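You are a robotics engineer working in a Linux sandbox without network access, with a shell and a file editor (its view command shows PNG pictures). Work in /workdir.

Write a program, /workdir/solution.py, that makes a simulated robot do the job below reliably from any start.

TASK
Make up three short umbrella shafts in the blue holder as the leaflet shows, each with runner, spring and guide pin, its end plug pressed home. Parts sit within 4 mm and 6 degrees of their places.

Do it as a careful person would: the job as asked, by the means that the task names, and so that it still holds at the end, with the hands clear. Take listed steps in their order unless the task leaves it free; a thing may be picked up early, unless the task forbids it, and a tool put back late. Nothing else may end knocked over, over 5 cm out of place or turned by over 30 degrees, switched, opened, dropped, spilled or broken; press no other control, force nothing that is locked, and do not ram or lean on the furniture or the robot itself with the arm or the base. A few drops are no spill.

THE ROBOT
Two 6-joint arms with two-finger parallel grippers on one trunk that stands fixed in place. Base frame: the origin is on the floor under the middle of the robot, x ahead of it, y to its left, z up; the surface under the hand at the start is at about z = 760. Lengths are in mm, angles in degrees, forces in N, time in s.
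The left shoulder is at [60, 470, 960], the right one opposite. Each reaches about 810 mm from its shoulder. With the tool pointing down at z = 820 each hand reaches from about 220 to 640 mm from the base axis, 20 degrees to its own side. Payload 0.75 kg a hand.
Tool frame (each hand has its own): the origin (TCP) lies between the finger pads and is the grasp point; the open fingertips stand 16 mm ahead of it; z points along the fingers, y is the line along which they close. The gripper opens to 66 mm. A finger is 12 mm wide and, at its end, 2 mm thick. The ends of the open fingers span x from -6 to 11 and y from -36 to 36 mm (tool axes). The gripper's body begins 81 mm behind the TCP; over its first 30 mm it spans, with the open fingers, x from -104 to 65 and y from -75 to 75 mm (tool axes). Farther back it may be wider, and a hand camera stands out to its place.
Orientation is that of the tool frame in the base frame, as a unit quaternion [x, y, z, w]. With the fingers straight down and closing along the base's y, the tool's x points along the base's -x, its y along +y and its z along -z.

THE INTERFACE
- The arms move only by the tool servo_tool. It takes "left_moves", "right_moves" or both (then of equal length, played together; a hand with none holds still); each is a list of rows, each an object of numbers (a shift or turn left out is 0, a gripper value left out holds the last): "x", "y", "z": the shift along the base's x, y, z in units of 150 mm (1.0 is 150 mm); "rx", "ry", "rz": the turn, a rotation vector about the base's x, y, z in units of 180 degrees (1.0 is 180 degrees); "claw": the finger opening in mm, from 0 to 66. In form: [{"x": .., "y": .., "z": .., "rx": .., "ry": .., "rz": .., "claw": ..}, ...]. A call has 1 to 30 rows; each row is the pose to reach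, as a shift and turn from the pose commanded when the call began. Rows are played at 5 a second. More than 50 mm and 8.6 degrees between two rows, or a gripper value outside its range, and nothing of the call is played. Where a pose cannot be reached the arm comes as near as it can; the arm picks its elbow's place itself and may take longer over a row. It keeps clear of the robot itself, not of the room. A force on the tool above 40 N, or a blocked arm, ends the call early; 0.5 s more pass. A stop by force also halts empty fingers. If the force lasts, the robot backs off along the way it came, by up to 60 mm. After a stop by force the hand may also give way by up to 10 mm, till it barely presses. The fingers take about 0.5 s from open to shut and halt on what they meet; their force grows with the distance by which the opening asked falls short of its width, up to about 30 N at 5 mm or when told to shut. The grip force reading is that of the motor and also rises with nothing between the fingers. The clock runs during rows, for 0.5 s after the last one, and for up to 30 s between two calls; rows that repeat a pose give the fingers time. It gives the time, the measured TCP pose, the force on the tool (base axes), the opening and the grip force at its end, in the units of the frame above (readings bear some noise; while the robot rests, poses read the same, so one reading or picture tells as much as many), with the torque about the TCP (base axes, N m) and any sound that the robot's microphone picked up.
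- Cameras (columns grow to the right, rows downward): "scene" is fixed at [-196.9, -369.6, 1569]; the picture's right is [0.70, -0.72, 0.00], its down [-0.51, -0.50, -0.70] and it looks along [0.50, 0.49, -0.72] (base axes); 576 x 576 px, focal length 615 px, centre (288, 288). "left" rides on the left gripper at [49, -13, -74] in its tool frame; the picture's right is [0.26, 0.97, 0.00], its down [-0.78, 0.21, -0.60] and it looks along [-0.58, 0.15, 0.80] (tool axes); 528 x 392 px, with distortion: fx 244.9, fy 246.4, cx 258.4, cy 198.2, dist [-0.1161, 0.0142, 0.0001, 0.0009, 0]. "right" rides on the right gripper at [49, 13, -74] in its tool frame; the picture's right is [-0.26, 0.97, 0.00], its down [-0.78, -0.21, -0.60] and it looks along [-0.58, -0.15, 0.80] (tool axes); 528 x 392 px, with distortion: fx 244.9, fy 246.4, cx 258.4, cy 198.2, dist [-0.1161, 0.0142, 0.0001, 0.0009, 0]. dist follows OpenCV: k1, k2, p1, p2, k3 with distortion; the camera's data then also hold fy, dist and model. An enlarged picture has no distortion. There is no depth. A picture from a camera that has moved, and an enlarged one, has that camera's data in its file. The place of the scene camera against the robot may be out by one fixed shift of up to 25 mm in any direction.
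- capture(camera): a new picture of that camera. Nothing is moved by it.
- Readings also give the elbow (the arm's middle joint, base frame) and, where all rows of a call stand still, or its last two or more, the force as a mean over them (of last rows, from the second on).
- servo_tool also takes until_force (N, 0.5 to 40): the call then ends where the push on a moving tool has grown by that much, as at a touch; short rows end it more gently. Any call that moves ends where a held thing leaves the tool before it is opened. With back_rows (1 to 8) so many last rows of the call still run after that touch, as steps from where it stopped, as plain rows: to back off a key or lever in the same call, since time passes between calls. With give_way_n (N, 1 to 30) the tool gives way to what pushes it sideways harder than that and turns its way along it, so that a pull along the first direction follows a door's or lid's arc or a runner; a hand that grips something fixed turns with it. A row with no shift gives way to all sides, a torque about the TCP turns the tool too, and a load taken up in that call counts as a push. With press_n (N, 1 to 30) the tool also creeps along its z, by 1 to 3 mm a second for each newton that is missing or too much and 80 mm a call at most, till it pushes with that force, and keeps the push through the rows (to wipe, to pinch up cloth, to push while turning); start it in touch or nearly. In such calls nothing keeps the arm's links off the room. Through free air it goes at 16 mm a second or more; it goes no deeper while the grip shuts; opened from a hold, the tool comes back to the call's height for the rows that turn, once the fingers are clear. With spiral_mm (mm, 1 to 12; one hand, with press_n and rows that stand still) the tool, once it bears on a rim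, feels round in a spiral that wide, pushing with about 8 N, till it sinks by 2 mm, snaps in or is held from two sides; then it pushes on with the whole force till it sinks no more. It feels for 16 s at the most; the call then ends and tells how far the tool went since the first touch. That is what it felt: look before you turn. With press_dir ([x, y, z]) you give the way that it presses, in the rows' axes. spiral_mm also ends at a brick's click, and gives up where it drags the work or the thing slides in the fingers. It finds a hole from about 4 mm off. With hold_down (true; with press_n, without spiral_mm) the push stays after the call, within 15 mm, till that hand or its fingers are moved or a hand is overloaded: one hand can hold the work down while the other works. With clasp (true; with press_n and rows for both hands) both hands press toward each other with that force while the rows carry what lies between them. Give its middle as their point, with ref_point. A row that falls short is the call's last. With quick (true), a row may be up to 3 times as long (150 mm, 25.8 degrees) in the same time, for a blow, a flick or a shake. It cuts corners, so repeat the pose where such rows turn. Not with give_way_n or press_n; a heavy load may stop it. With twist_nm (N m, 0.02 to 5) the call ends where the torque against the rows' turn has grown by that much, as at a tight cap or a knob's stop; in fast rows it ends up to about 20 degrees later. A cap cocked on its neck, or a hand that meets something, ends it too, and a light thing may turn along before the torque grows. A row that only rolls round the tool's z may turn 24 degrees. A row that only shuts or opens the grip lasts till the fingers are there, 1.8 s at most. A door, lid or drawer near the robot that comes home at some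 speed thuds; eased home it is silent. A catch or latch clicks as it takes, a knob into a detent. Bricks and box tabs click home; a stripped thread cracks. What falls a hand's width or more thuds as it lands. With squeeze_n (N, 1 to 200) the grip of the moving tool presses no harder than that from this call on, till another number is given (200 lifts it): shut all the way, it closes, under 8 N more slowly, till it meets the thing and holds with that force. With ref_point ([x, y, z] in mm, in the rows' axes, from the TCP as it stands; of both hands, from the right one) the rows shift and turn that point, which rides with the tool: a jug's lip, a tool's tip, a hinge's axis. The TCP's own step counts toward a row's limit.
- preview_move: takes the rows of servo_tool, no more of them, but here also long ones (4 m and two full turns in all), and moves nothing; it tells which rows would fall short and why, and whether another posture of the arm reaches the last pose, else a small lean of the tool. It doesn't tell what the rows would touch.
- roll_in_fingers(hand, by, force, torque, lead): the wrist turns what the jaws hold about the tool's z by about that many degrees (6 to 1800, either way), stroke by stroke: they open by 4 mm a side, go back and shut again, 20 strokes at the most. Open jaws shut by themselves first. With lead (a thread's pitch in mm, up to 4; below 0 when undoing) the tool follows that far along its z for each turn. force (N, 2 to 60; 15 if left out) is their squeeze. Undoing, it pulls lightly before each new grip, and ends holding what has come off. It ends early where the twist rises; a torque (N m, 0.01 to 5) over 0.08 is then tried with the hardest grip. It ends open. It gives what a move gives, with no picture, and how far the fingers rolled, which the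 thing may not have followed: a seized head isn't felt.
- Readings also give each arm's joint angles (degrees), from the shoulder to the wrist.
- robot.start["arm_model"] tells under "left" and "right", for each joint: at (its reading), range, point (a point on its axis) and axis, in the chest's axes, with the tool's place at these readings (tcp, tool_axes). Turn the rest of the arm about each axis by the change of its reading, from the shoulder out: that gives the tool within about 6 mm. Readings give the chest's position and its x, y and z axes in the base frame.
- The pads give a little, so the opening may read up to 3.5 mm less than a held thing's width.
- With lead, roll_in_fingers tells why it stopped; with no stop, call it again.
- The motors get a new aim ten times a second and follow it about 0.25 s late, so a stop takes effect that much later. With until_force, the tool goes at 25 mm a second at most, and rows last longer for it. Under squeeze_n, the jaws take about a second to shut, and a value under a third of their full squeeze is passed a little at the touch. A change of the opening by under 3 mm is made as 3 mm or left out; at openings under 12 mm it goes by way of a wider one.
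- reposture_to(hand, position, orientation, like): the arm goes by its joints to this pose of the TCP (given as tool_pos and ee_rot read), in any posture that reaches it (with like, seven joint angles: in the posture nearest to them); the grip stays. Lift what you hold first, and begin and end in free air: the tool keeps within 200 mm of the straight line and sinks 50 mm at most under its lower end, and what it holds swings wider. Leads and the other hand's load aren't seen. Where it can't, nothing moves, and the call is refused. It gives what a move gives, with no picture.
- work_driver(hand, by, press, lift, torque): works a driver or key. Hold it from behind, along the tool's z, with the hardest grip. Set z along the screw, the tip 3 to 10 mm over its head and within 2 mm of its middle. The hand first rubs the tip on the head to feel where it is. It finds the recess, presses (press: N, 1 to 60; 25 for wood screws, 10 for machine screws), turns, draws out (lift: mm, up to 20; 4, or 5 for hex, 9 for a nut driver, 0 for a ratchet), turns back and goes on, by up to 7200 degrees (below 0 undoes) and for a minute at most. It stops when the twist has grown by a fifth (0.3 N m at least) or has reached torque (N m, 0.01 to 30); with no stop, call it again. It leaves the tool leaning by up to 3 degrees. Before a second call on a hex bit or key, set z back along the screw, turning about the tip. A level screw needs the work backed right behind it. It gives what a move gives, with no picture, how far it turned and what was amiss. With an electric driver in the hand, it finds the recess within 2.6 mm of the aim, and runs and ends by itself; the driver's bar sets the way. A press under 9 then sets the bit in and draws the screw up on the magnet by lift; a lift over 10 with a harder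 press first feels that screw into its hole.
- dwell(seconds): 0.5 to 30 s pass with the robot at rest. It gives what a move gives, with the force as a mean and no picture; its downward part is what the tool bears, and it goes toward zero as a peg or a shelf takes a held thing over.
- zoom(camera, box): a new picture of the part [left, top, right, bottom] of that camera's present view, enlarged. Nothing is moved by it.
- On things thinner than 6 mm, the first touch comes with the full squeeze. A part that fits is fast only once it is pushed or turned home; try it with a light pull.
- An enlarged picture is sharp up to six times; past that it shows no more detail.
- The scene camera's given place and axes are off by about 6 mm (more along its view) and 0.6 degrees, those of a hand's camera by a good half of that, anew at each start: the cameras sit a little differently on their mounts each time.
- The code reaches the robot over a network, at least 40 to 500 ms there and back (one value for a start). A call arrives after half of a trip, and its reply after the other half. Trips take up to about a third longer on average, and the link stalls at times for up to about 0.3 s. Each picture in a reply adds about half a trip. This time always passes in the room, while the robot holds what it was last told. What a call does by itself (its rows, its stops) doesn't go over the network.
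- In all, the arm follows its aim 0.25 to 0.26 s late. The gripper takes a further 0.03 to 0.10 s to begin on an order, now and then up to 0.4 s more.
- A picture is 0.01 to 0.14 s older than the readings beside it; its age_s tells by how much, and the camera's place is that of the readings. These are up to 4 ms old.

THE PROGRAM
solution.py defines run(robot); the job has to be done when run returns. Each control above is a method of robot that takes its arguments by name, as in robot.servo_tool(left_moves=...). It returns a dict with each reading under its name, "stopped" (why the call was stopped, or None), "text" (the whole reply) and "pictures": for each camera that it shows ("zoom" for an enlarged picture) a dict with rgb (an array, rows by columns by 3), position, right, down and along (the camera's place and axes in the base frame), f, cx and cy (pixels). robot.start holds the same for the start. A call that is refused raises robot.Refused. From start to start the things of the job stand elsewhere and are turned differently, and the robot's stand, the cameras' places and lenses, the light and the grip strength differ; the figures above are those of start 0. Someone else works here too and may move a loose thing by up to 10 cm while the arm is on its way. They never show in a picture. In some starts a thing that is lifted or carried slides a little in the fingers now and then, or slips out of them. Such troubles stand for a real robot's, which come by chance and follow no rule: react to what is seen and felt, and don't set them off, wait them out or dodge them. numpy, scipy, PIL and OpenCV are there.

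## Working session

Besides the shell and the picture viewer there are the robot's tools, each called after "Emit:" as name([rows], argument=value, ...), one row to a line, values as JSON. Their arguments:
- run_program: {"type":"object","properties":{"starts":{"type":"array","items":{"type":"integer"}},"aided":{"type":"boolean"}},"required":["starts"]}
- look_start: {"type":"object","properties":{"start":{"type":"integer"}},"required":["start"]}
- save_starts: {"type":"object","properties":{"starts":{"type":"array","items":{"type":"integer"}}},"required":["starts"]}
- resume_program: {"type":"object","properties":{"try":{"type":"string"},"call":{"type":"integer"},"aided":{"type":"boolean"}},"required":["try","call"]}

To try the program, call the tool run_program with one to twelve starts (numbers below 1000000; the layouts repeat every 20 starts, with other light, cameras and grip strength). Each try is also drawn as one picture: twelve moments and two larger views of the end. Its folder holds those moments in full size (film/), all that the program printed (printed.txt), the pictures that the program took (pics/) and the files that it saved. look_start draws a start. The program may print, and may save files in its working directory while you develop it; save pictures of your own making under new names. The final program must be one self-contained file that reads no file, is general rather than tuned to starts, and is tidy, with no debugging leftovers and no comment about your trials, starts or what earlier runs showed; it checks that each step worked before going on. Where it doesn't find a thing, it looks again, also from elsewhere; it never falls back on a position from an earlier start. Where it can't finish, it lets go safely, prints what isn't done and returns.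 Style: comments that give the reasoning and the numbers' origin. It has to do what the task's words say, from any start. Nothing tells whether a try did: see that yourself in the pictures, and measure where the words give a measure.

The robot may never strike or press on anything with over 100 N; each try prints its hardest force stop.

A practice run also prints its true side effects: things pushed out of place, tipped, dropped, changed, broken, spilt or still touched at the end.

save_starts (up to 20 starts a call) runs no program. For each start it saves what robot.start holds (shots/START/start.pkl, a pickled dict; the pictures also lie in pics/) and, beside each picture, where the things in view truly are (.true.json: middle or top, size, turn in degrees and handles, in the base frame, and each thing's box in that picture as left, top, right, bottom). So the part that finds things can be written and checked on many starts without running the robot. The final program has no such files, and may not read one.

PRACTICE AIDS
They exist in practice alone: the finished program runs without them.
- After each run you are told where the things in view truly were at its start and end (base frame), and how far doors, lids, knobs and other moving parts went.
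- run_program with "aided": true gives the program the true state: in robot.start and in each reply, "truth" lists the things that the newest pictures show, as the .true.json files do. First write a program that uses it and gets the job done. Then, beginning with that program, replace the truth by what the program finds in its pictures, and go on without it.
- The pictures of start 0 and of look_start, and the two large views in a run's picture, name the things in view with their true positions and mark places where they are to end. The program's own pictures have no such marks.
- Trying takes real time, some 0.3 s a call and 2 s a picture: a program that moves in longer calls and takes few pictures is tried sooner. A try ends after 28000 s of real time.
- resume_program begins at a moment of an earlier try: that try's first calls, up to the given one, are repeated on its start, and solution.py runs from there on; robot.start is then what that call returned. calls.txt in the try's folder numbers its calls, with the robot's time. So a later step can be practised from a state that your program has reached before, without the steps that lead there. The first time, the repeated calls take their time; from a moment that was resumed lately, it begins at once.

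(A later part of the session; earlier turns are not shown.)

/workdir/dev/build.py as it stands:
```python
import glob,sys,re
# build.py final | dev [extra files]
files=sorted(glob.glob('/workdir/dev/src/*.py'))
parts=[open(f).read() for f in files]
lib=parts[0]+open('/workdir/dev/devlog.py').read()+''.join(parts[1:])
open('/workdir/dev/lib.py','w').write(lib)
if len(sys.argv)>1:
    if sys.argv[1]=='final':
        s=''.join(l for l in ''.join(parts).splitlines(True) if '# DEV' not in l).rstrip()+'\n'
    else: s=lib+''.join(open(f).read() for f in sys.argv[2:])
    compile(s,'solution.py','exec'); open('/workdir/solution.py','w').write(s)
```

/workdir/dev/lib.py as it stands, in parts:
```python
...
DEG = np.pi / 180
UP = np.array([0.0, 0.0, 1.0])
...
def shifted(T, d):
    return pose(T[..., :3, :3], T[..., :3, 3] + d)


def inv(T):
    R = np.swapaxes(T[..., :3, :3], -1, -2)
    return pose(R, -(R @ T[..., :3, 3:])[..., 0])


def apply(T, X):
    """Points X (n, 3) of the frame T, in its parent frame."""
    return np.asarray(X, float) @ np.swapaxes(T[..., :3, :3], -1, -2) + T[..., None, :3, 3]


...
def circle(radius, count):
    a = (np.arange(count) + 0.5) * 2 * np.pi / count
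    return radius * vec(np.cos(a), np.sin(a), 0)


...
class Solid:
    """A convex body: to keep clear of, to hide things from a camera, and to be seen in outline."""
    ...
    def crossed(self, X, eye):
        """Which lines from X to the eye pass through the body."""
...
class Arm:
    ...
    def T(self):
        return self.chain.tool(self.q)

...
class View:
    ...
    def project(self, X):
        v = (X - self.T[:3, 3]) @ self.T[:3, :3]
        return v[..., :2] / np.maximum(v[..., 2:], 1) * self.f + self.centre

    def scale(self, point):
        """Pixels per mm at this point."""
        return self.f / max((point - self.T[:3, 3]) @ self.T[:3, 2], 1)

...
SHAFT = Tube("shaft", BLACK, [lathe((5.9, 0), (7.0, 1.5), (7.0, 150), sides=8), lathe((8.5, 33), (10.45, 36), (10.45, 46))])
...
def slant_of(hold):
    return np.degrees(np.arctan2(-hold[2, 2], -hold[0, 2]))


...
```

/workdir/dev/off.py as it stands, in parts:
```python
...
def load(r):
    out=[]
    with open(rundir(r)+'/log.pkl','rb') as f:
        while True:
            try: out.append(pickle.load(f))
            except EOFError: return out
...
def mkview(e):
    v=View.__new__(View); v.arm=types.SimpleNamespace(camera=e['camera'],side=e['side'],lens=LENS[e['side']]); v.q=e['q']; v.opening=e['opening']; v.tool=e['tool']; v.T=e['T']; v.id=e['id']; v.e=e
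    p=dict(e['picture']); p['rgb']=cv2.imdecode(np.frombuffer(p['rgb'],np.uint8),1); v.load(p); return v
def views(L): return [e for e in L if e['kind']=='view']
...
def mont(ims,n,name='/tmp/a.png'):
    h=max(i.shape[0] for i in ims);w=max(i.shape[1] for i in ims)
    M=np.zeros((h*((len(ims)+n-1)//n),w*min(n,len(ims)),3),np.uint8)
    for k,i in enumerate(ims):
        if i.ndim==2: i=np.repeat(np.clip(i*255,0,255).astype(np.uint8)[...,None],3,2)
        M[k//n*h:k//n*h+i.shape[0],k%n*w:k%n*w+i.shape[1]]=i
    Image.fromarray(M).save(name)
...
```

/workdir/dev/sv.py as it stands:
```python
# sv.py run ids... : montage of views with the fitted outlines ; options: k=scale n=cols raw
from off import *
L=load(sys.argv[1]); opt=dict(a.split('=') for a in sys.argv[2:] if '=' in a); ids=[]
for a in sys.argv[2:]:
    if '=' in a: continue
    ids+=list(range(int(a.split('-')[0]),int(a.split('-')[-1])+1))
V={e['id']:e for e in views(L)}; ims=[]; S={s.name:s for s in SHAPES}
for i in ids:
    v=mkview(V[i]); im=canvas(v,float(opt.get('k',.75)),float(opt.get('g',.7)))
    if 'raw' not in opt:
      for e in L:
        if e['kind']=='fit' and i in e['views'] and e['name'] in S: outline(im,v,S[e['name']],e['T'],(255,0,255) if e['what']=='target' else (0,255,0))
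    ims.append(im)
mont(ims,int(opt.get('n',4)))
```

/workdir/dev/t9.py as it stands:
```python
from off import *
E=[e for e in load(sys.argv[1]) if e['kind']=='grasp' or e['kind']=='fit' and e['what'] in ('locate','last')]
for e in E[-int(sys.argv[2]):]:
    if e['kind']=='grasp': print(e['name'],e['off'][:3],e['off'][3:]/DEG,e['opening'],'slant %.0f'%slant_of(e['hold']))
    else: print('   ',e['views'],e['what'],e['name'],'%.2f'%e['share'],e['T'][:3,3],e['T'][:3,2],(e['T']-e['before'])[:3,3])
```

```bash
cd /workdir/runs && python3 - <<'E'
import re,glob
for f in sorted(glob.glob('019_start*/say.txt')):
    print(f); cur=''
    for l in open(f):
        w=l.split()
        if 'present' in l: print(cur); cur='  '+' '.join(w[3:5])[:9]+' '+w[-1][0]+':'
        elif 'poked' in l: cur+=' p'+w[-1]
        elif ' led' in l and 'settled' not in l: cur+=' '+w[-2][1:]
        elif 'TROUBLE' in l: cur+=' !'
    print(cur)
E
```

```text
019_start20/say.txt

  end plug l: !
  end plug l: !
  shaft 0 l: p-6.1 20.1 26.2
  shaft 1 l: p-5.8 22.1 27.0
  shaft 2 l: p-6.1 21.0 21.2 21.2
  runner 0 r: p-4.4 19.2 34.0 49.0 64.8 79.9 94.1 101.5
  runner 1 r: p-3.9 21.3 37.0 52.6 67.3 81.6 96.6 101.3
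  runner 2 l: p-4.7 19.7 34.3 48.0 63.9 78.2 91.8 101.5
  spring 0 r: p-5.4 20.9 37.3 52.8 54.7
  spring 1 r: p-10.3 26.1 41.4 55.5
  spring 2 r: p-4.6 19.2 32.0 46.3 55.2
  guide pin r: p-7.2 20.9 37.5
  guide pin r: p-3.8 17.0 17.0 16.8 17.2 17.2 30.6 36.8
  guide pin r: p-5.8 22.0 36.3
  end plug r: p-2.8 p-3.1
  end plug l: !
  end plug l:
  end plug r: p-5.3
  end plug l:
  end plug l: p-4.1
019_start21/say.txt

  runner 1 l:
  runner 1 l:
  end plug l: !
  end plug l:
  end plug l:
  shaft 0 l: p-2.9 18.9 27.0
  shaft 1 l: p-5.2 20.0 27.3
  shaft 2 l: p-1.6 p-1.7 p-7.0 21.4 26.6
  runner 0 l: p-6.3 20.5 33.8 48.8 64.2 78.7 94.2 100.8
  runner 1 r: p-7.5 24.1 39.3 55.9 72.1 86.7 101.6
  runner 2 l: p-5.2 19.5 34.0 49.2 64.4 80.1 95.6 101.1
  spring 0 r: p0.4 p0.5 p0.8 p0.3 p0.1 ! ! ! ! ! ! ! !
019_start23/say.txt

  end plug l: ! !
  end plug l:
  end plug l:
  shaft 0 l: p-5.7 18.5 25.9
  shaft 1 l: p-1.8 p-6.5 20.6 26.4
  shaft 2 l: p-5.6 19.4 27.4
  runner 0 r: p-7.3 15.2 16.3 24.8 25.4 26.0 26.1 36.5 51.1 63.4 77.3 90.8 91.9 98.9
  runner 1 r: p-4.2 20.3 23.4 23.4 35.8 50.7 65.2 79.8 95.7
  runner 2 r: p-5.3 21.7 38.9 54.2 69.5 85.2 99.7
  spring 0 r: p-6.3 22.4 38.2 52.2 55.7
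  spring 1 r: p-7.0 23.3 40.2 55.8
  spring 2 r: p-4.6 20.4 35.4 51.6 54.4 54.4 54.2
  guide pin r: p-8.6 23.8 38.7
  guide pin r: p-4.2 20.1 35.5 35.6
  guide pin r: p-6.3 17.0 17.0 28.6 37.7
  end plug l: p-4.9
019_start24/say.txt

  end plug l: !
  end plug r:
  shaft 0 l: p-2.0 p-1.9 p-1.2 p-1.8 p-1.8 ! !
  shaft 0 l: p-2.0 p-0.7 p-0.8 p-2.6 18.7 27.0
  shaft 1 l: p-3.6 18.3 27.4
  shaft 2 l: p-2.7 p-1.9 p-1.1 p-2.3 p-5.9 21.4 26.6
  runner 0 l: p-4.4 19.7 37.3 51.1 65.7 82.4 97.3 101.0
  runner 1 l: p-3.6 20.6 36.3 50.6 67.2 81.4 93.7 100.9
  runner 2 l: p-5.1 18.5 32.4 47.8 62.8 76.9 90.7 101.0
  spring 0 r: ! ! ! ! ! ! ! !
019_start25/say.txt

  end plug l:
  shaft 0 l: p-5.1 18.5 25.4 26.3
  shaft 1 l: p-2.5 p-3.2 18.8 27.4
  shaft 2 l: p-2.0 p-1.3 p-2.6 p-5.2 19.1 26.6
  runner 0 r: p-3.4 18.8 33.2 50.4 65.9 81.5 95.9 100.4
  runner 1 r: p-4.4 16.3 31.2 46.4 59.9 75.7 91.0 101.0
  runner 2 l: p-4.4 20.4 23.2 24.0 23.6 23.9 23.7 23.8 24.1 24.2 22.6 !
  runner 2 l: p-6.2 21.3 23.9 24.0 24.1 24.3 24.3 36.8 48.0 61.6 74.3 86.6 99.0
  spring 0 r: p-6.9 23.8 38.5 54.1 59.2
  spring 1 r: p-6.4 21.9 36.4 51.0 54.9
  spring 2 r: p-2.4 p0.1 p-6.0 24.0 41.1 55.9
  guide pin r: p-4.5 19.8 34.1 36.6
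  guide pin r: p-3.0 17.3 33.9 34.1 34.0
  guide pin r: p-3.6 17.0 17.5 17.3 29.4 37.0
  end plug l: p-5.2
019_start28/say.txt

  end plug l:
  shaft 0 l: p-6.4 22.0 27.0
  shaft 1 l: p-5.6 21.5 27.5
  shaft 2 l: p-5.5 20.7 27.1
  runner 0 r: p-9.2 27.0 44.2 63.7 79.5 96.4 101.3
  runner 1 r: p-7.3 22.0 35.5 50.9 67.2 83.8 99.7
  runner 2 l: p-5.8 21.0 23.9 28.8 29.1 29.8 29.7 30.2 42.4 50.2 55.2 64.0 78.2 91.9 92.4 92.6 !
  runner 2 l: !
  runner 2 l: !
  runner 2 l: !
  runner 2 l: !
  runner 2 l: !
  runner 2 l: !
  runner 2 l: !
019_start30/say.txt

  runner 1 l:
  runner 1 l:
  end plug l:
  end plug l:
  end plug l:
  shaft 0 l: p-6.4 21.4 26.0
  shaft 1 l: p-5.9 21.2 27.3
  shaft 2 l: p-6.0 18.3 26.2
  runner 0 l: p-3.8 16.9 23.5 23.7 23.5 23.4 36.3 50.7 65.0 80.0 94.2 101.2
  runner 1 l: p-4.6 19.7 35.3 49.9 64.8 78.9 93.7 101.2
  runner 2 l: p-6.3 22.0 37.3 51.8 66.6 80.8 96.1 102.2
  spring 0 r: p-5.5 20.1 35.2 49.0 54.3 54.4 54.1
  spring 1 r: p-7.6 24.8 41.5 56.0
  spring 2 l: p-5.3 19.3 33.7 51.2 55.1
  guide pin r: p-4.8 17.7 18.2 31.0 38.7
  guide pin r: p-6.8 22.7 36.3
  guide pin r: ! ! ! ! ! ! ! !
019_start31/say.txt

  runner 1 l:
  runner 1 l:
  end plug l:
  end plug l:
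  end plug l: !
  end plug l:
  shaft 0 l: p-7.1 22.1 26.8
  shaft 1 l: p-6.8 22.2 27.1
  shaft 2 l: p-6.1 20.6 26.1
  runner 0 l: p-5.5 22.8 37.5 52.2 66.7 83.1 98.7 101.1
  runner 1 l: p-5.7 19.6 35.5 51.0 66.3 80.0 94.8 101.6
  runner 2 l: p-6.9 22.5 24.2 24.1 24.4 24.7 24.6 24.0 24.4 24.5 24.6 !
  runner 2 l: !
  runner 2 l: !
  runner 2 l: !
  runner 2 l: !
  runner 2 l: !
  runner 2 l: !
  runner 2 l: !
```

```bash
cd /workdir/dev && python3 sv.py 19_31 110-115 k=1.15 n=3 && cp /tmp/a.png /tmp/a1.png; for s in 20 21 23 24 31; do echo $s; python3 t9.py 19_$s 200 | grep -B2 "^end plug"; done
```

```text
20
    [35, 36] locate end plug 0.85 [-158.01   94.08    9.75] [ 0.91 -0.41  0.  ] [0.04 0.06 0.58]
    [37] last end plug 0.97 [-158.1    94.1     9.55] [ 0.91 -0.41  0.01] [-0.1   0.03 -0.2 ]
end plug [0.88 0.17 0.35] [-0.42 -0.14 -0.19] 16.2 slant 160
    [38, 39] locate end plug 0.92 [-104.72  -36.86    9.76] [0.03 1.   0.  ] [ 0.59  1.24 -1.92]
    [40] last end plug 0.92 [-105.27  -37.58    9.62] [ 0.03  1.   -0.01] [-0.55 -0.72 -0.14]
end plug [-0.22  0.35 -0.98] [-0.21  0.23 -0.01] 15.8 slant 180
--
    [176, 177] locate end plug 0.74 [-134.97 -156.75    9.99] [ 0.32 -0.95  0.  ] [-0.08  0.31 -0.26]
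    [178] last end plug 0.88 [-135.43 -156.56   10.15] [ 0.32 -0.95 -0.01] [-0.46  0.2   0.16]
end plug [-0.26 -0.5   0.75] [-0.15 -0.03  0.  ] 16.5 slant 40
    [205, 206] locate end plug 0.90 [-157.33   93.79    9.5 ] [ 0.92 -0.4  -0.01] [ 0.58 -0.73 -0.05]
    [207] last end plug 0.99 [-157.36   94.23    9.37] [ 0.92 -0.4   0.  ] [-0.03  0.44 -0.13]
end plug [ 0.57 -0.71 -0.88] [ 0.03 -0.03 -0.13] 16.2 slant 160
    [208, 209] locate end plug 0.80 [-156.71   93.79    9.33] [ 0.91 -0.41 -0.01] [ 0.8  -0.08 -0.04]
    [210] last end plug 0.98 [-156.86   93.74    9.37] [ 0.91 -0.41  0.01] [-0.15 -0.05  0.04]
end plug [-1.18 -0.38  0.63] [0.06 0.27 0.02] 7.8 slant 160
    [211, 212] locate end plug 0.95 [-124.74 -132.25    9.33] [ 0.1  1.  -0. ] [ 4.41  3.92 -0.13]
    [213] last end plug 0.81 [-125.52 -131.69    9.68] [ 0.1   0.99 -0.01] [-0.79  0.55  0.35]
end plug [-0.04 -0.58  0.51] [-0.23 -0.03 -0.05] 16.3 slant 34
    [238, 239] locate end plug 0.83 [-107.18  -36.01    8.94] [ 0.15  0.99 -0.  ] [-1.67  1.56 -0.68]
    [240] last end plug 0.86 [-107.63  -35.63    9.3 ] [0.15 0.99 0.01] [-0.45  0.38  0.36]
end plug [ 0.92 -0.41  2.43] [-0.08 -0.27  0.06] 7.8 slant 0
    [241, 242] locate end plug 0.95 [-135.69 -147.11    9.78] [ 0.33  0.94 -0.  ] [2.46 5.1  0.34]
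    [243] last end plug 0.86 [-134.34 -147.74    9.25] [ 0.33  0.95 -0.02] [ 1.35 -0.63 -0.53]
end plug [ 0.17  0.97 -1.21] [-0.23 -0.17 -0.15] 16.2 slant 46
21
    [42, 43] locate end plug 0.84 [-61.69  32.9    8.67] [ 0.03  1.   -0.01] [-0.33 -0.14  0.02]
    [44] last end plug 0.94 [-61.53  32.43   8.87] [ 0.02  1.   -0.01] [ 0.16 -0.47  0.21]
end plug [-0.43 -0.73  0.12] [-0.06 -0.02  0.  ] 7.9 slant 180
--
    [52, 53] locate end plug 0.71 [-74.5   -6.75   9.22] [0.27 0.96 0.  ] [ 0.3  -0.09  0.39]
    [54] last end plug 0.77 [-74.31  -6.84   9.2 ] [0.27 0.96 0.01] [ 0.18 -0.09 -0.02]
end plug [-1.13  0.38  0.32] [ 0.07 -0.09  0.25] 16.4 slant 20
23
    [35, 36] locate end plug 0.82 [ -84.48 -105.88    8.77] [ 0.59  0.81 -0.01] [ 0.74 -0.01 -0.75]
    [37] last end plug 0.84 [ -84.87 -105.82    8.63] [ 0.59  0.81 -0.  ] [-0.4   0.06 -0.14]
end plug [-0.63  0.18  0.52] [-0.08 -0.07  0.16] 0.0 slant 20
--
    [45, 46] locate end plug 0.81 [-123.55  159.47    9.62] [ 0.81  0.59 -0.01] [-0.02 -0.1   0.28]
    [47] last end plug 0.73 [-123.96  159.34    9.4 ] [ 0.81  0.59 -0.02] [-0.4  -0.13 -0.22]
end plug [-0.35  0.49 -0.34] [ 0.07 -0.09 -0.28] 8.2 slant -180
--
    [193, 194] locate end plug 0.92 [-141.04  117.67    9.99] [ 0.37  0.93 -0.01] [-0.13 -0.22  0.57]
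    [195] last end plug 0.69 [-140.9   117.89    9.63] [ 0.37  0.93 -0.02] [ 0.14  0.22 -0.36]
end plug [-0.92  0.66 -0.19] [-0.02  0.53  0.46] 16.4 slant 40
24
    [34, 35] locate end plug 0.84 [-73.26 129.8    8.66] [ 0.66  0.75 -0.  ] [-0.29  0.16 -0.73]
    [36] last end plug 0.87 [-73.03 130.15   9.03] [ 0.66  0.75 -0.  ] [0.23 0.34 0.37]
end plug [ 0.04  0.49 -0.75] [-0.19 -0.08  0.04] 16.2 slant 0
31
    [39, 40] locate end plug 0.80 [-136.08  -73.85   10.39] [ 1.    0.08 -0.  ] [0.14 0.   0.36]
    [41] last end plug 0.84 [-136.    -74.12   10.16] [1.   0.09 0.  ] [ 0.08 -0.28 -0.23]
end plug [-0.3   0.19  0.96] [ 0.12  0.38 -0.21] 16.4 slant 0
--
    [44, 45] locate end plug 0.73 [-134.25   77.92    9.59] [ 0.99 -0.11 -0.01] [ 0.16  0.01 -0.78]
    [46] last end plug 0.87 [-134.13   77.93    9.37] [ 0.99 -0.11 -0.  ] [ 0.12  0.01 -0.22]
end plug [-0.1   0.73  0.75] [ 0.07 -0.1  -0.12] 15.9 slant 20
```

View /tmp/a1.png

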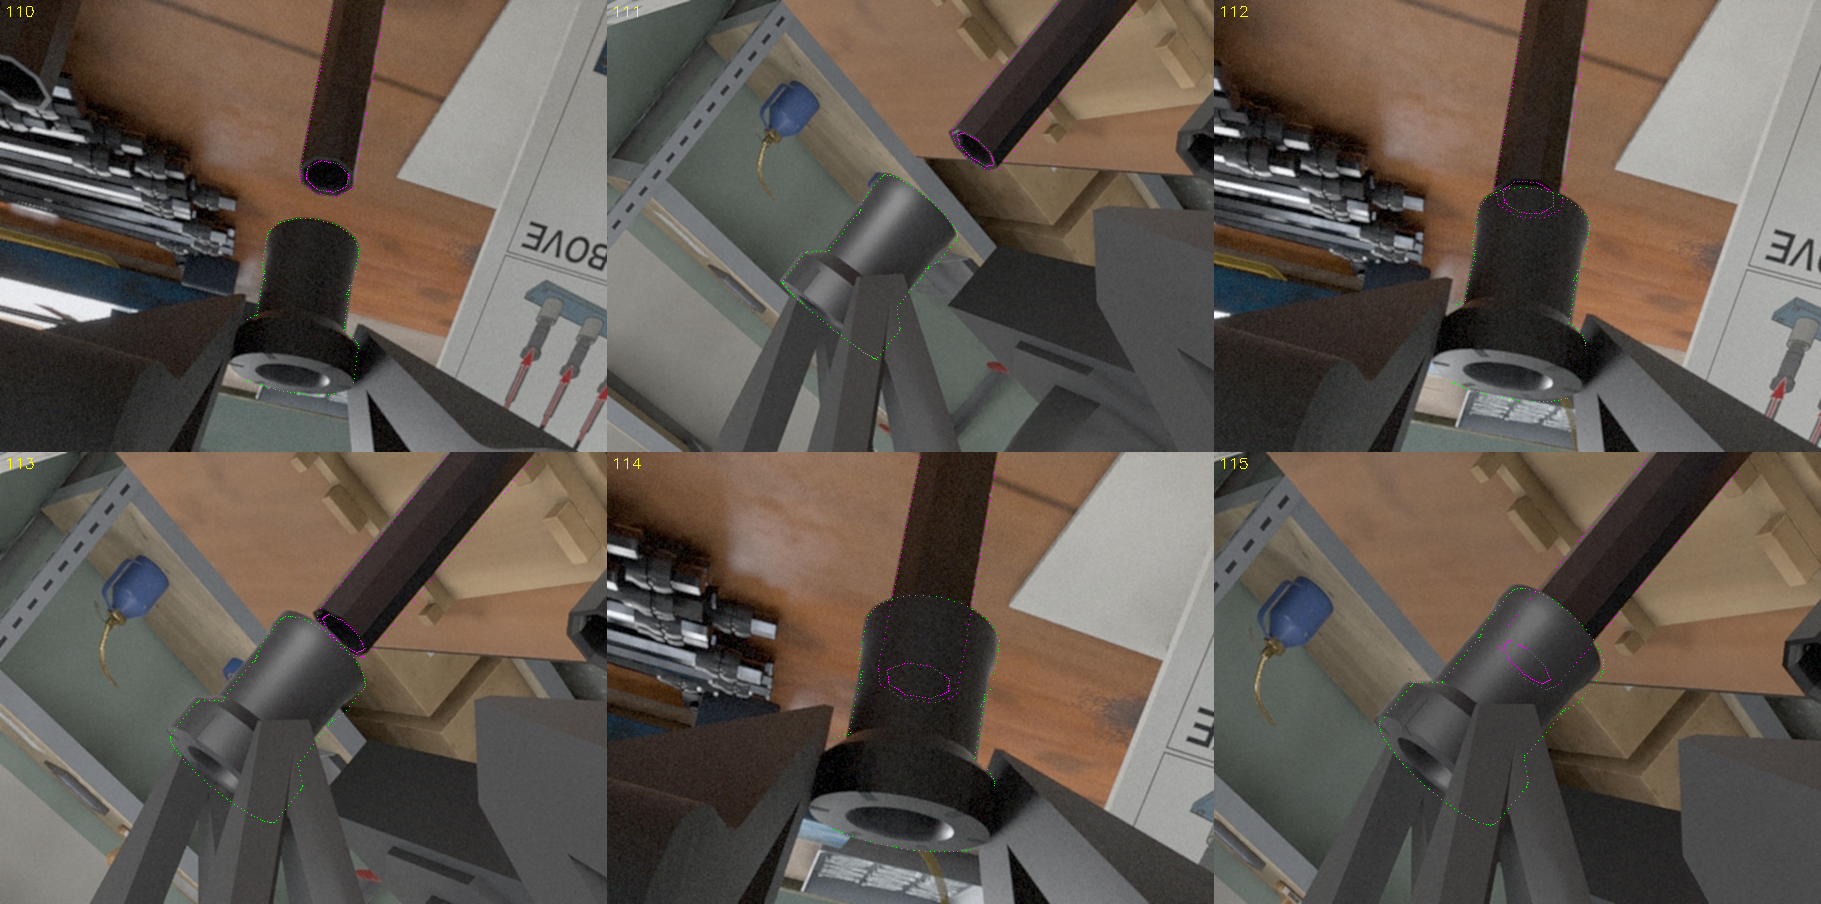

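```bash
cd /workdir/dev && cat > t12.py <<'E'
from off import *
class Hid:
    def __init__(s,l): s.l=[(Solid(c),T) for c,T in l]
    def hides(s,X,eye): return np.any([so.crossed((X-T[:3,3])@T[:3,:3],(eye-T[:3,3])@T[:3,:3]) for so,T in s.l],0)
def refit(L,e,V=None):
    V=V or {x['id']:x for x in views(L)}
    vs=[mkview(V[i]) for i in e['views']]; oth=[Hid(o) for o in e['others']]
    for v,c in zip(vs,e['cams']):
        v.T=c
        for o,s in zip(oth,e['sides']):
            if s==v.arm.side: o.__dict__.update(v.arm.__dict__); v.arm=o
    return vs,oth
if __name__=='__main__':
  for r in (20,21,23,24,25,28,30,31):
    L=load(f'19_{r}'); V={x['id']:x for x in views(L)}
    for e in L:
        if e['kind']=='fit' and e['name']=='runner' and e['what']=='last': print('\n',r,e['views'],'tilt on bench',e['T'][:2,2]/DEG,end=' '); last=e
        if e['kind']=='grasp' and e['name']=='runner': print('open %.1f slant %.1f :'%(e['opening'],slant_of(e['hold'])),end=' ')
        if e['kind']=='fit' and e['name']=='runner' and e['what']=='held':
            h=inv(V[e['views'][0]]['tool'])@e['T']; print('%.1f/%.1f'%(slant_of(h),h[1,2]/DEG),end=' ')
E
python3 t12.py
```

```text
 20 [76] tilt on bench [ 0.92 -1.1 ] open 24.6 slant 54.2 : 56.6/0.0 56.5/0.2 56.6/0.4 
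 20 [87] tilt on bench [2.04 0.06] open 26.1 slant 46.1 : 49.6/-0.4 49.0/0.1 48.7/-0.2 
 20 [98] tilt on bench [0.59 0.85] open 25.1 slant 46.1 : 47.4/0.4 47.9/-0.1 47.7/-0.9 
 21 [39] tilt on bench [1.62 0.79] open 24.7 slant 55.0 : 
 21 [96] tilt on bench [1.88 1.25] open 26.4 slant 45.9 : 47.9/-1.9 48.0/-1.8 47.0/-1.9 
 21 [107] tilt on bench [ 2.4  -0.08] open 25.7 slant 45.9 : 48.9/-0.0 49.4/-1.2 49.5/-0.8 
 21 [119] tilt on bench [-0.85 -0.16] open 24.6 slant 46.0 : 47.6/-0.7 47.6/-1.0 47.7/-1.1 
 23 [89] tilt on bench [ 1.82 -0.01] open 25.7 slant 54.0 : 55.8/0.0 56.1/0.1 56.2/0.2 
 23 [100] tilt on bench [ 1.89 -0.26] open 26.5 slant 45.9 : 47.6/-0.2 48.0/-0.1 48.3/0.0 
 23 [112] tilt on bench [-0.75  1.24] open 26.5 slant 54.2 : 56.1/0.2 56.4/-0.2 56.7/-0.4 
 24 [105] tilt on bench [1.72 0.58] open 26.4 slant 45.8 : 49.8/0.5 48.4/0.2 48.3/-0.2 
 24 [116] tilt on bench [-1.56 -0.56] open 25.6 slant 46.1 : 47.4/0.5 49.4/0.1 48.3/0.0 
 24 [128] tilt on bench [1.58 0.79] open 26.1 slant 45.7 : 47.5/1.6 48.7/-0.5 47.5/0.1 
 25 [80] tilt on bench [ 1.59 -0.19] open 25.8 slant 53.9 : 56.5/0.4 56.0/0.2 55.8/0.3 
 25 [91] tilt on bench [ 1.98 -0.5 ] open 24.7 slant 46.0 : 48.8/0.4 48.9/0.3 47.9/0.4 48.4/-1.3 
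 25 [105] tilt on bench [1.33 0.54] open 25.5 slant 45.8 : 47.8/0.4 48.3/0.4 48.0/-0.8 
 25 [114] tilt on bench [1.46 0.52] open 26.2 slant 45.8 : 47.4/0.7 47.8/-0.4 47.9/-1.4 
 28 [72] tilt on bench [ 1.15 -0.65] open 24.4 slant 54.2 : 54.7/0.0 56.0/1.0 55.6/0.8 
 28 [83] tilt on bench [1.83 0.06] open 26.4 slant 46.1 : 49.0/-0.5 49.1/-0.6 48.7/-0.1 
 28 [94] tilt on bench [1.57 0.61] open 25.8 slant 46.4 : 48.3/-0.5 49.1/-1.4 48.1/-1.6 
 28 [103] tilt on bench [2.29 0.55] open 26.4 slant 46.1 : 49.0/0.7 49.4/-0.1 49.7/-0.0 50.2/-0.1 
 28 [114] tilt on bench [1.44 1.44] open 25.8 slant 46.5 : 49.2/-0.5 48.4/-0.8 48.4/-0.4 48.4/-0.6 
 28 [125] tilt on bench [2.03 0.47] open 24.6 slant 45.9 : 47.5/-0.4 47.4/-0.3 49.1/0.0 47.0/-0.3 
 28 [136] tilt on bench [1.83 0.52] open 25.8 slant 45.9 : 46.9/0.7 47.3/0.1 47.3/0.4 47.4/0.3 
 28 [147] tilt on bench [1.85 1.23] open 24.6 slant 46.0 : 47.6/-0.8 48.0/-0.6 46.6/-1.0 46.5/-1.2 
 28 [158] tilt on bench [1.56 0.38] open 26.1 slant 45.9 : 46.4/-0.8 47.0/-0.2 47.2/-0.2 47.1/-0.2 
 28 [169] tilt on bench [2.11 0.95] open 24.6 slant 45.9 : 48.8/0.5 47.5/-0.7 48.3/0.3 48.4/-0.5 
 30 [37] tilt on bench [0.62 0.99] open 26.4 slant 70.0 : 
 30 [82] tilt on bench [1.5  0.57] open 26.4 slant 45.9 : 47.5/0.8 48.1/0.2 48.6/0.7 
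 30 [93] tilt on bench [-0.21  0.75] open 26.2 slant 46.0 : 48.0/-0.4 47.9/0.5 47.7/0.8 
 30 [105] tilt on bench [1.49 0.33] open 24.5 slant 45.9 : 46.2/-1.4 47.5/-0.7 46.2/-1.4 
 31 [36] tilt on bench [1.62 1.28] open 25.7 slant 54.9 : 
 31 [86] tilt on bench [1.11 1.36] open 24.7 slant 45.9 : 45.9/-0.8 46.4/-1.3 46.6/-1.2 
 31 [97] tilt on bench [-0.21 -0.64] open 24.7 slant 46.2 : 46.9/1.7 46.0/-0.6 47.9/0.7 
 31 [109] tilt on bench [ 1.5  -0.16] open 26.5 slant 46.0 : 47.5/1.0 48.0/-0.7 47.5/-0.5 
 31 [118] tilt on bench [-0.02  1.04] open 25.7 slant 45.8 : 46.7/-1.0 47.0/-0.4 46.7/-0.7 47.1/-0.3 
 31 [129] tilt on bench [-0.56 -0.19] open 25.7 slant 46.1 : 48.2/-0.3 47.7/0.0 47.7/-0.0 47.8/-0.2 
 31 [140] tilt on bench [1.92 0.84] open 24.4 slant 46.3 : 48.7/0.8 48.7/-0.4 49.6/-0.3 48.3/-0.8 
 31 [151] tilt on bench [1.86 0.29] open 25.0 slant 45.8 : 48.2/2.3 48.8/0.7 48.2/0.4 48.8/0.7 
 31 [162] tilt on bench [1.26 1.72] open 26.3 slant 45.8 : 48.5/-0.7 48.5/-0.5 49.3/-0.0 48.2/-0.4 
 31 [173] tilt on bench [0.23 0.25] open 26.5 slant 46.0 : 46.6/1.5 47.0/0.4 46.6/-0.1 46.6/0.1 
 31 [184] tilt on bench [-0.93 -0.12] open 26.5 slant 46.3 : 49.2/2.1 48.1/0.3 48.8/1.0 48.2/0.4 
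```

```bash
cd /workdir/runs && grep -A26 "present spring 0" 019_start21/say.txt | cut -c1-130;  grep -A6 "present spring 0" 019_start24/say.txt | cut -c1-130; grep -A24 -m1 "present shaft 0" 019_start24/say.txt | cut -c1-130;  grep -A3 "present guide pin 2" 019_start30/say.txt
```

```text
468 1136s present spring 0 [-133.6,-247.5,19.9] [0.2,1.0,-0.0] 0.3 right
480 1169s    v131 44/72 60/67 moved [-2.6,-0.2,-0.2] [-0.6,-0.3] mouth [-0.4,-0.4,0.2] off [-1.9,1.8] 16.9
483 1173s    v133 50/74 67/59 moved [0.4,-0.3,0.6] [0.1,0.0] mouth [0.0,0.9,0.2] off [-0.9,0.2] 6.0
487 1178s    settled True [-0.1,-0.0] 3.6
488 1179s    poked [1.4,0.5] 0.4
490 1182s    v135 49/80 70/55 moved [-0.3,0.4,0.4] [0.3,0.1] mouth [1.2,0.3,0.1] off [-0.2,0.3] 0.7
493 1186s    settled True [-0.4,-0.0] 2.8
494 1187s    poked [0.8,1.7] 0.5
496 1189s    v137 30/81 63/55 moved [0.1,0.2,0.5] [0.0,0.2] mouth [0.3,0.2,0.1] off [0.7,1.6] 0.9
511 1208s    settled False [-0.7,-0.0] 3.8
512 1210s    poked [0.9,0.8] 0.8
514 1212s    v139 44/81 63/53 moved [-0.0,-0.1,-0.4] [0.2,0.0] mouth [0.4,-0.0,0.1] off [0.4,0.7] 0.3
529 1230s    settled False [-0.8,-0.4] 2.5
530 1232s    poked [-0.1,0.4] 0.3
532 1234s    v141 45/77 67/56 moved [0.1,0.1,0.0] [-0.1,-0.1] mouth [-0.4,0.2,0.1] off [0.4,0.4] 0.3
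547 1253s    settled False [-0.3,-0.5] 1.2
548 1254s    poked [1.0,0.5] 0.1
550 1257s    v143 46/80 62/55 moved [-0.1,0.0,0.3] [0.2,-0.1] mouth [0.4,0.1,0.1] off [0.5,0.3] 0.4
552 1261s TROUBLE no room for the left hand's camera
555 1268s TROUBLE no place to set the spring down
556 1270s TROUBLE no place to set the spring down
557 1272s TROUBLE no place to set the spring down
558 1274s TROUBLE no place to set the spring down
559 1275s TROUBLE no place to set the spring down
560 1277s TROUBLE no place to set the spring down
561 1279s TROUBLE no place to set the spring down
561 1279s Traceback (most recent call last):
558 1121s present spring 0 [-135.0,-197.2,18.8] [0.1,1.0,-0.0] 0.4 right
570 1151s    v140 -/84 56/59 moved [-1.8,0.4,2.1] [0.3,-1.5] mouth [-2.7,-0.9,0.1] off [1.6,1.8] 18.3
573 1155s    v142 47/73 38/66 moved [-0.5,-0.5,-1.9] [-0.3,0.9] mouth [0.4,0.3,0.1] off [-1.1,-1.3] 1.8
576 1158s    v144 59/74 50/75 moved [0.2,0.6,2.1] [0.7,0.2] mouth [-0.5,-0.8,-0.0] off [0.1,4.2] 11.5
579 1161s    v146 57/73 48/71 moved [-0.1,-0.4,-2.1] [-0.3,0.2] mouth [0.4,0.9,0.2] off [-0.9,-0.2] 2.1
580 1164s TROUBLE no room for the left hand's camera
583 1173s TROUBLE no place to set the spring down
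109 338s present shaft 0 [-103.4,254.6,20.4] [-0.0,-1.0,-0.0] 0.4 left
123 375s    v42 94/54 57/66 moved [-0.4,0.6,-0.4] [0.0,-0.0] mouth [-0.0,0.0,0.0] off [-2.1,-0.3] 15.1
126 378s    v44 94/47 57/63 moved [-0.2,-0.2,0.7] [0.1,0.1] mouth [0.0,-0.0,0.0] off [-1.1,0.5] 6.5
128 381s    settled True [0.0,-0.4] 3.4
129 382s    poked [0.4,-0.7] -2.0
131 384s    v46 86/42 58/76 moved [0.2,0.1,0.1] [-0.1,-0.1] mouth [-0.0,-0.0,0.0] off [0.7,-0.6] -1.8
133 386s    settled True [0.2,-0.3] 2.0
134 388s    poked [1.1,-0.7] -1.9
136 389s    v48 93/38 63/77 moved [-0.4,0.1,0.5] [0.2,0.5] mouth [-0.0,0.0,0.0] off [0.7,-0.6] -1.4
151 408s    settled False [-0.4,0.4] 2.4
152 410s    poked [1.0,-0.8] -1.2
154 412s    v50 88/39 61/75 moved [-0.3,0.2,-0.6] [-0.1,0.1] mouth [-0.0,-0.0,0.0] off [0.7,-0.6] -1.8
156 415s    settled True [-0.3,0.0] 3.1
157 416s    poked [0.6,-0.5] -1.8
159 418s    v52 87/42 54/76 moved [0.2,-0.1,0.1] [0.1,0.1] mouth [-0.0,0.0,0.0] off [0.9,-0.6] -1.8
174 437s    settled False [-0.4,0.1] 2.2
175 438s    poked [1.0,-0.8] -1.8
177 440s    v54 90/40 61/77 moved [-0.4,-0.1,0.6] [-0.0,0.1] mouth [-0.0,-0.0,0.0] off [0.6,-0.9] -1.2
179 444s TROUBLE no room for the right hand's camera
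182 454s TROUBLE no place to set the shaft down
194 486s present shaft 0 [-140.5,255.9,20.1] [-0.0,-1.0,-0.0] 0.4 left
205 513s    v59 93/57 65/55 moved [-1.1,-0.4,0.3] [-0.2,1.2] mouth [-0.0,-0.0,0.0] off [-1.9,-0.4] 18.1
208 516s    v61 88/55 56/60 moved [0.2,0.7,0.1] [0.2,-1.1] mouth [-0.0,-0.0,-0.0] off [-0.3,-0.0] 3.3
208 516s    settled True [-0.3,-0.0] 3.3
209 518s    poked [0.8,-0.7] -2.0
622 1311s present guide pin 2 [-18.7,-258.3,31.7] [-0.0,0.0,1.0] 2.7 right
622 1316s   shift 8.7
628 1330s TROUBLE the guide pin cannot be fitted as it is held
629 1331s TROUBLE no place to set the guide pin down
```

```bash
cd /workdir/dev && python3 sv.py 19_21 139-144 k=1.1 n=3 && cp /tmp/a.png /tmp/a1.png; python3 sv.py 19_24 140-147 k=.85 n=4
```

```text
(no output)
```

View /tmp/a1.png

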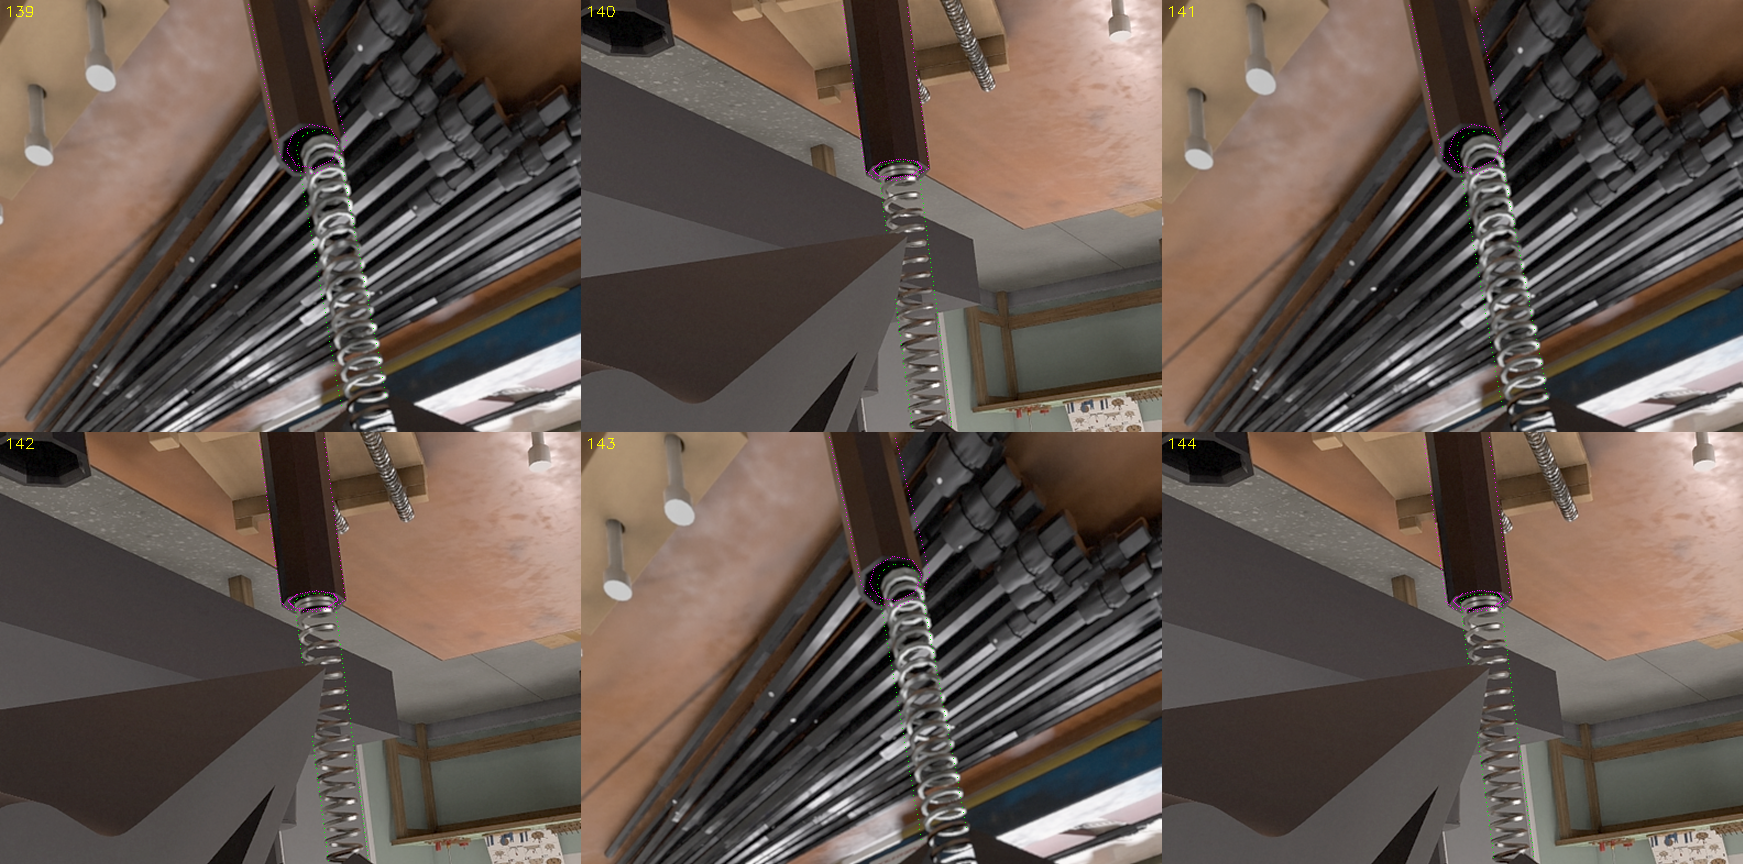

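View /tmp/a.png

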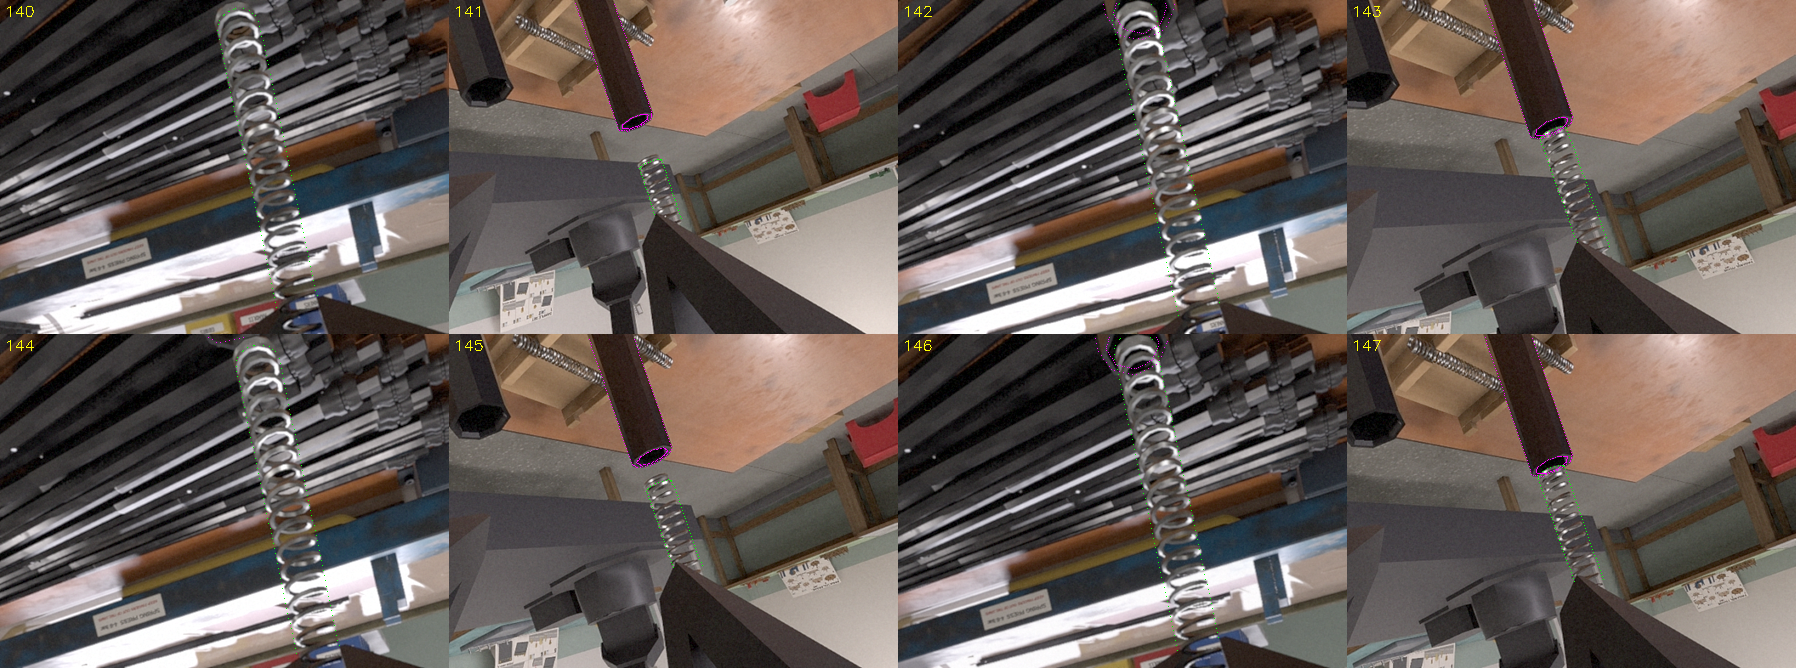

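```bash
cd /workdir/dev && cat > t13.py <<'E'
# dataset of tube-mouth measurements where the part is not yet inside
from t12 import *
def dataset(runs):
    D=[]
    for r in runs:
        L=load(r); V={x['id']:x for x in views(L)}; F=[e for e in L if e['kind']=='fit']
        for a,b in zip(F,F[1:]):
            if a['what']=='target' and a['name']=='shaft':
                h=(inv(a['T'])@b['T'])[2,3]-150
                if h>-2 and not (r in('19_28','19_31') and a['views'][0]>(100 if r=='19_28' else 116)): D.append((r,a,b,{i:V[i] for i in a['views']}))
    return D
def crop(v,T,shift,size=200,mm=14,draw=True,shape=SHAFT):
    T=shifted(T,shift); m=apply(T,[[0,0,150]])[0]; u=v.project(m); k=size/2/(mm*v.scale(m))
    M=np.array([[k,0,size/2-k*u[0]],[0,k,size/2-k*u[1]]]); im=cv2.warpAffine((255*(v.picture['rgb']/255.)**.55).astype(np.uint8),M,(size,size),flags=cv2.INTER_CUBIC)
    if draw:
        X=apply(T,np.vstack([circle(5.41,8)+150*UP,circle(7,8)+150*UP]))
        for p in v.project(X)@M[:,:2].T+M[:,2]: cv2.circle(im,tuple(np.rint(p).astype(int).tolist()),1,(0,255,0),-1)
    return im
if __name__=='__main__':
    D=dataset([f'19_{r}' for r in (20,21,23,24,25,28,30,31)]); pickle.dump(D,open('/tmp/mouths.pkl','wb')); print(len(D))
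    R=[]
    for r,a,b,V in D:
        for j,s in enumerate(a['shares'].split('/')):
            if s!='-' and b['name']!='runner': R.append((int(s),r,a,V,j))
    R.sort(key=lambda x:x[0]); ims=[]
    for s,r,a,V,j in R[:45]:
        v=refit(None,a,V)[0][j]; im=crop(v,a['T'],a['shifts'][j]); cv2.putText(im,f'{r} {v.id} {s} {"own" if j==0 else ""}',(2,12),0,.42,(255,255,0),1); ims.append(im)
    mont(ims,9)
E
python3 t13.py
```

```text
120
```

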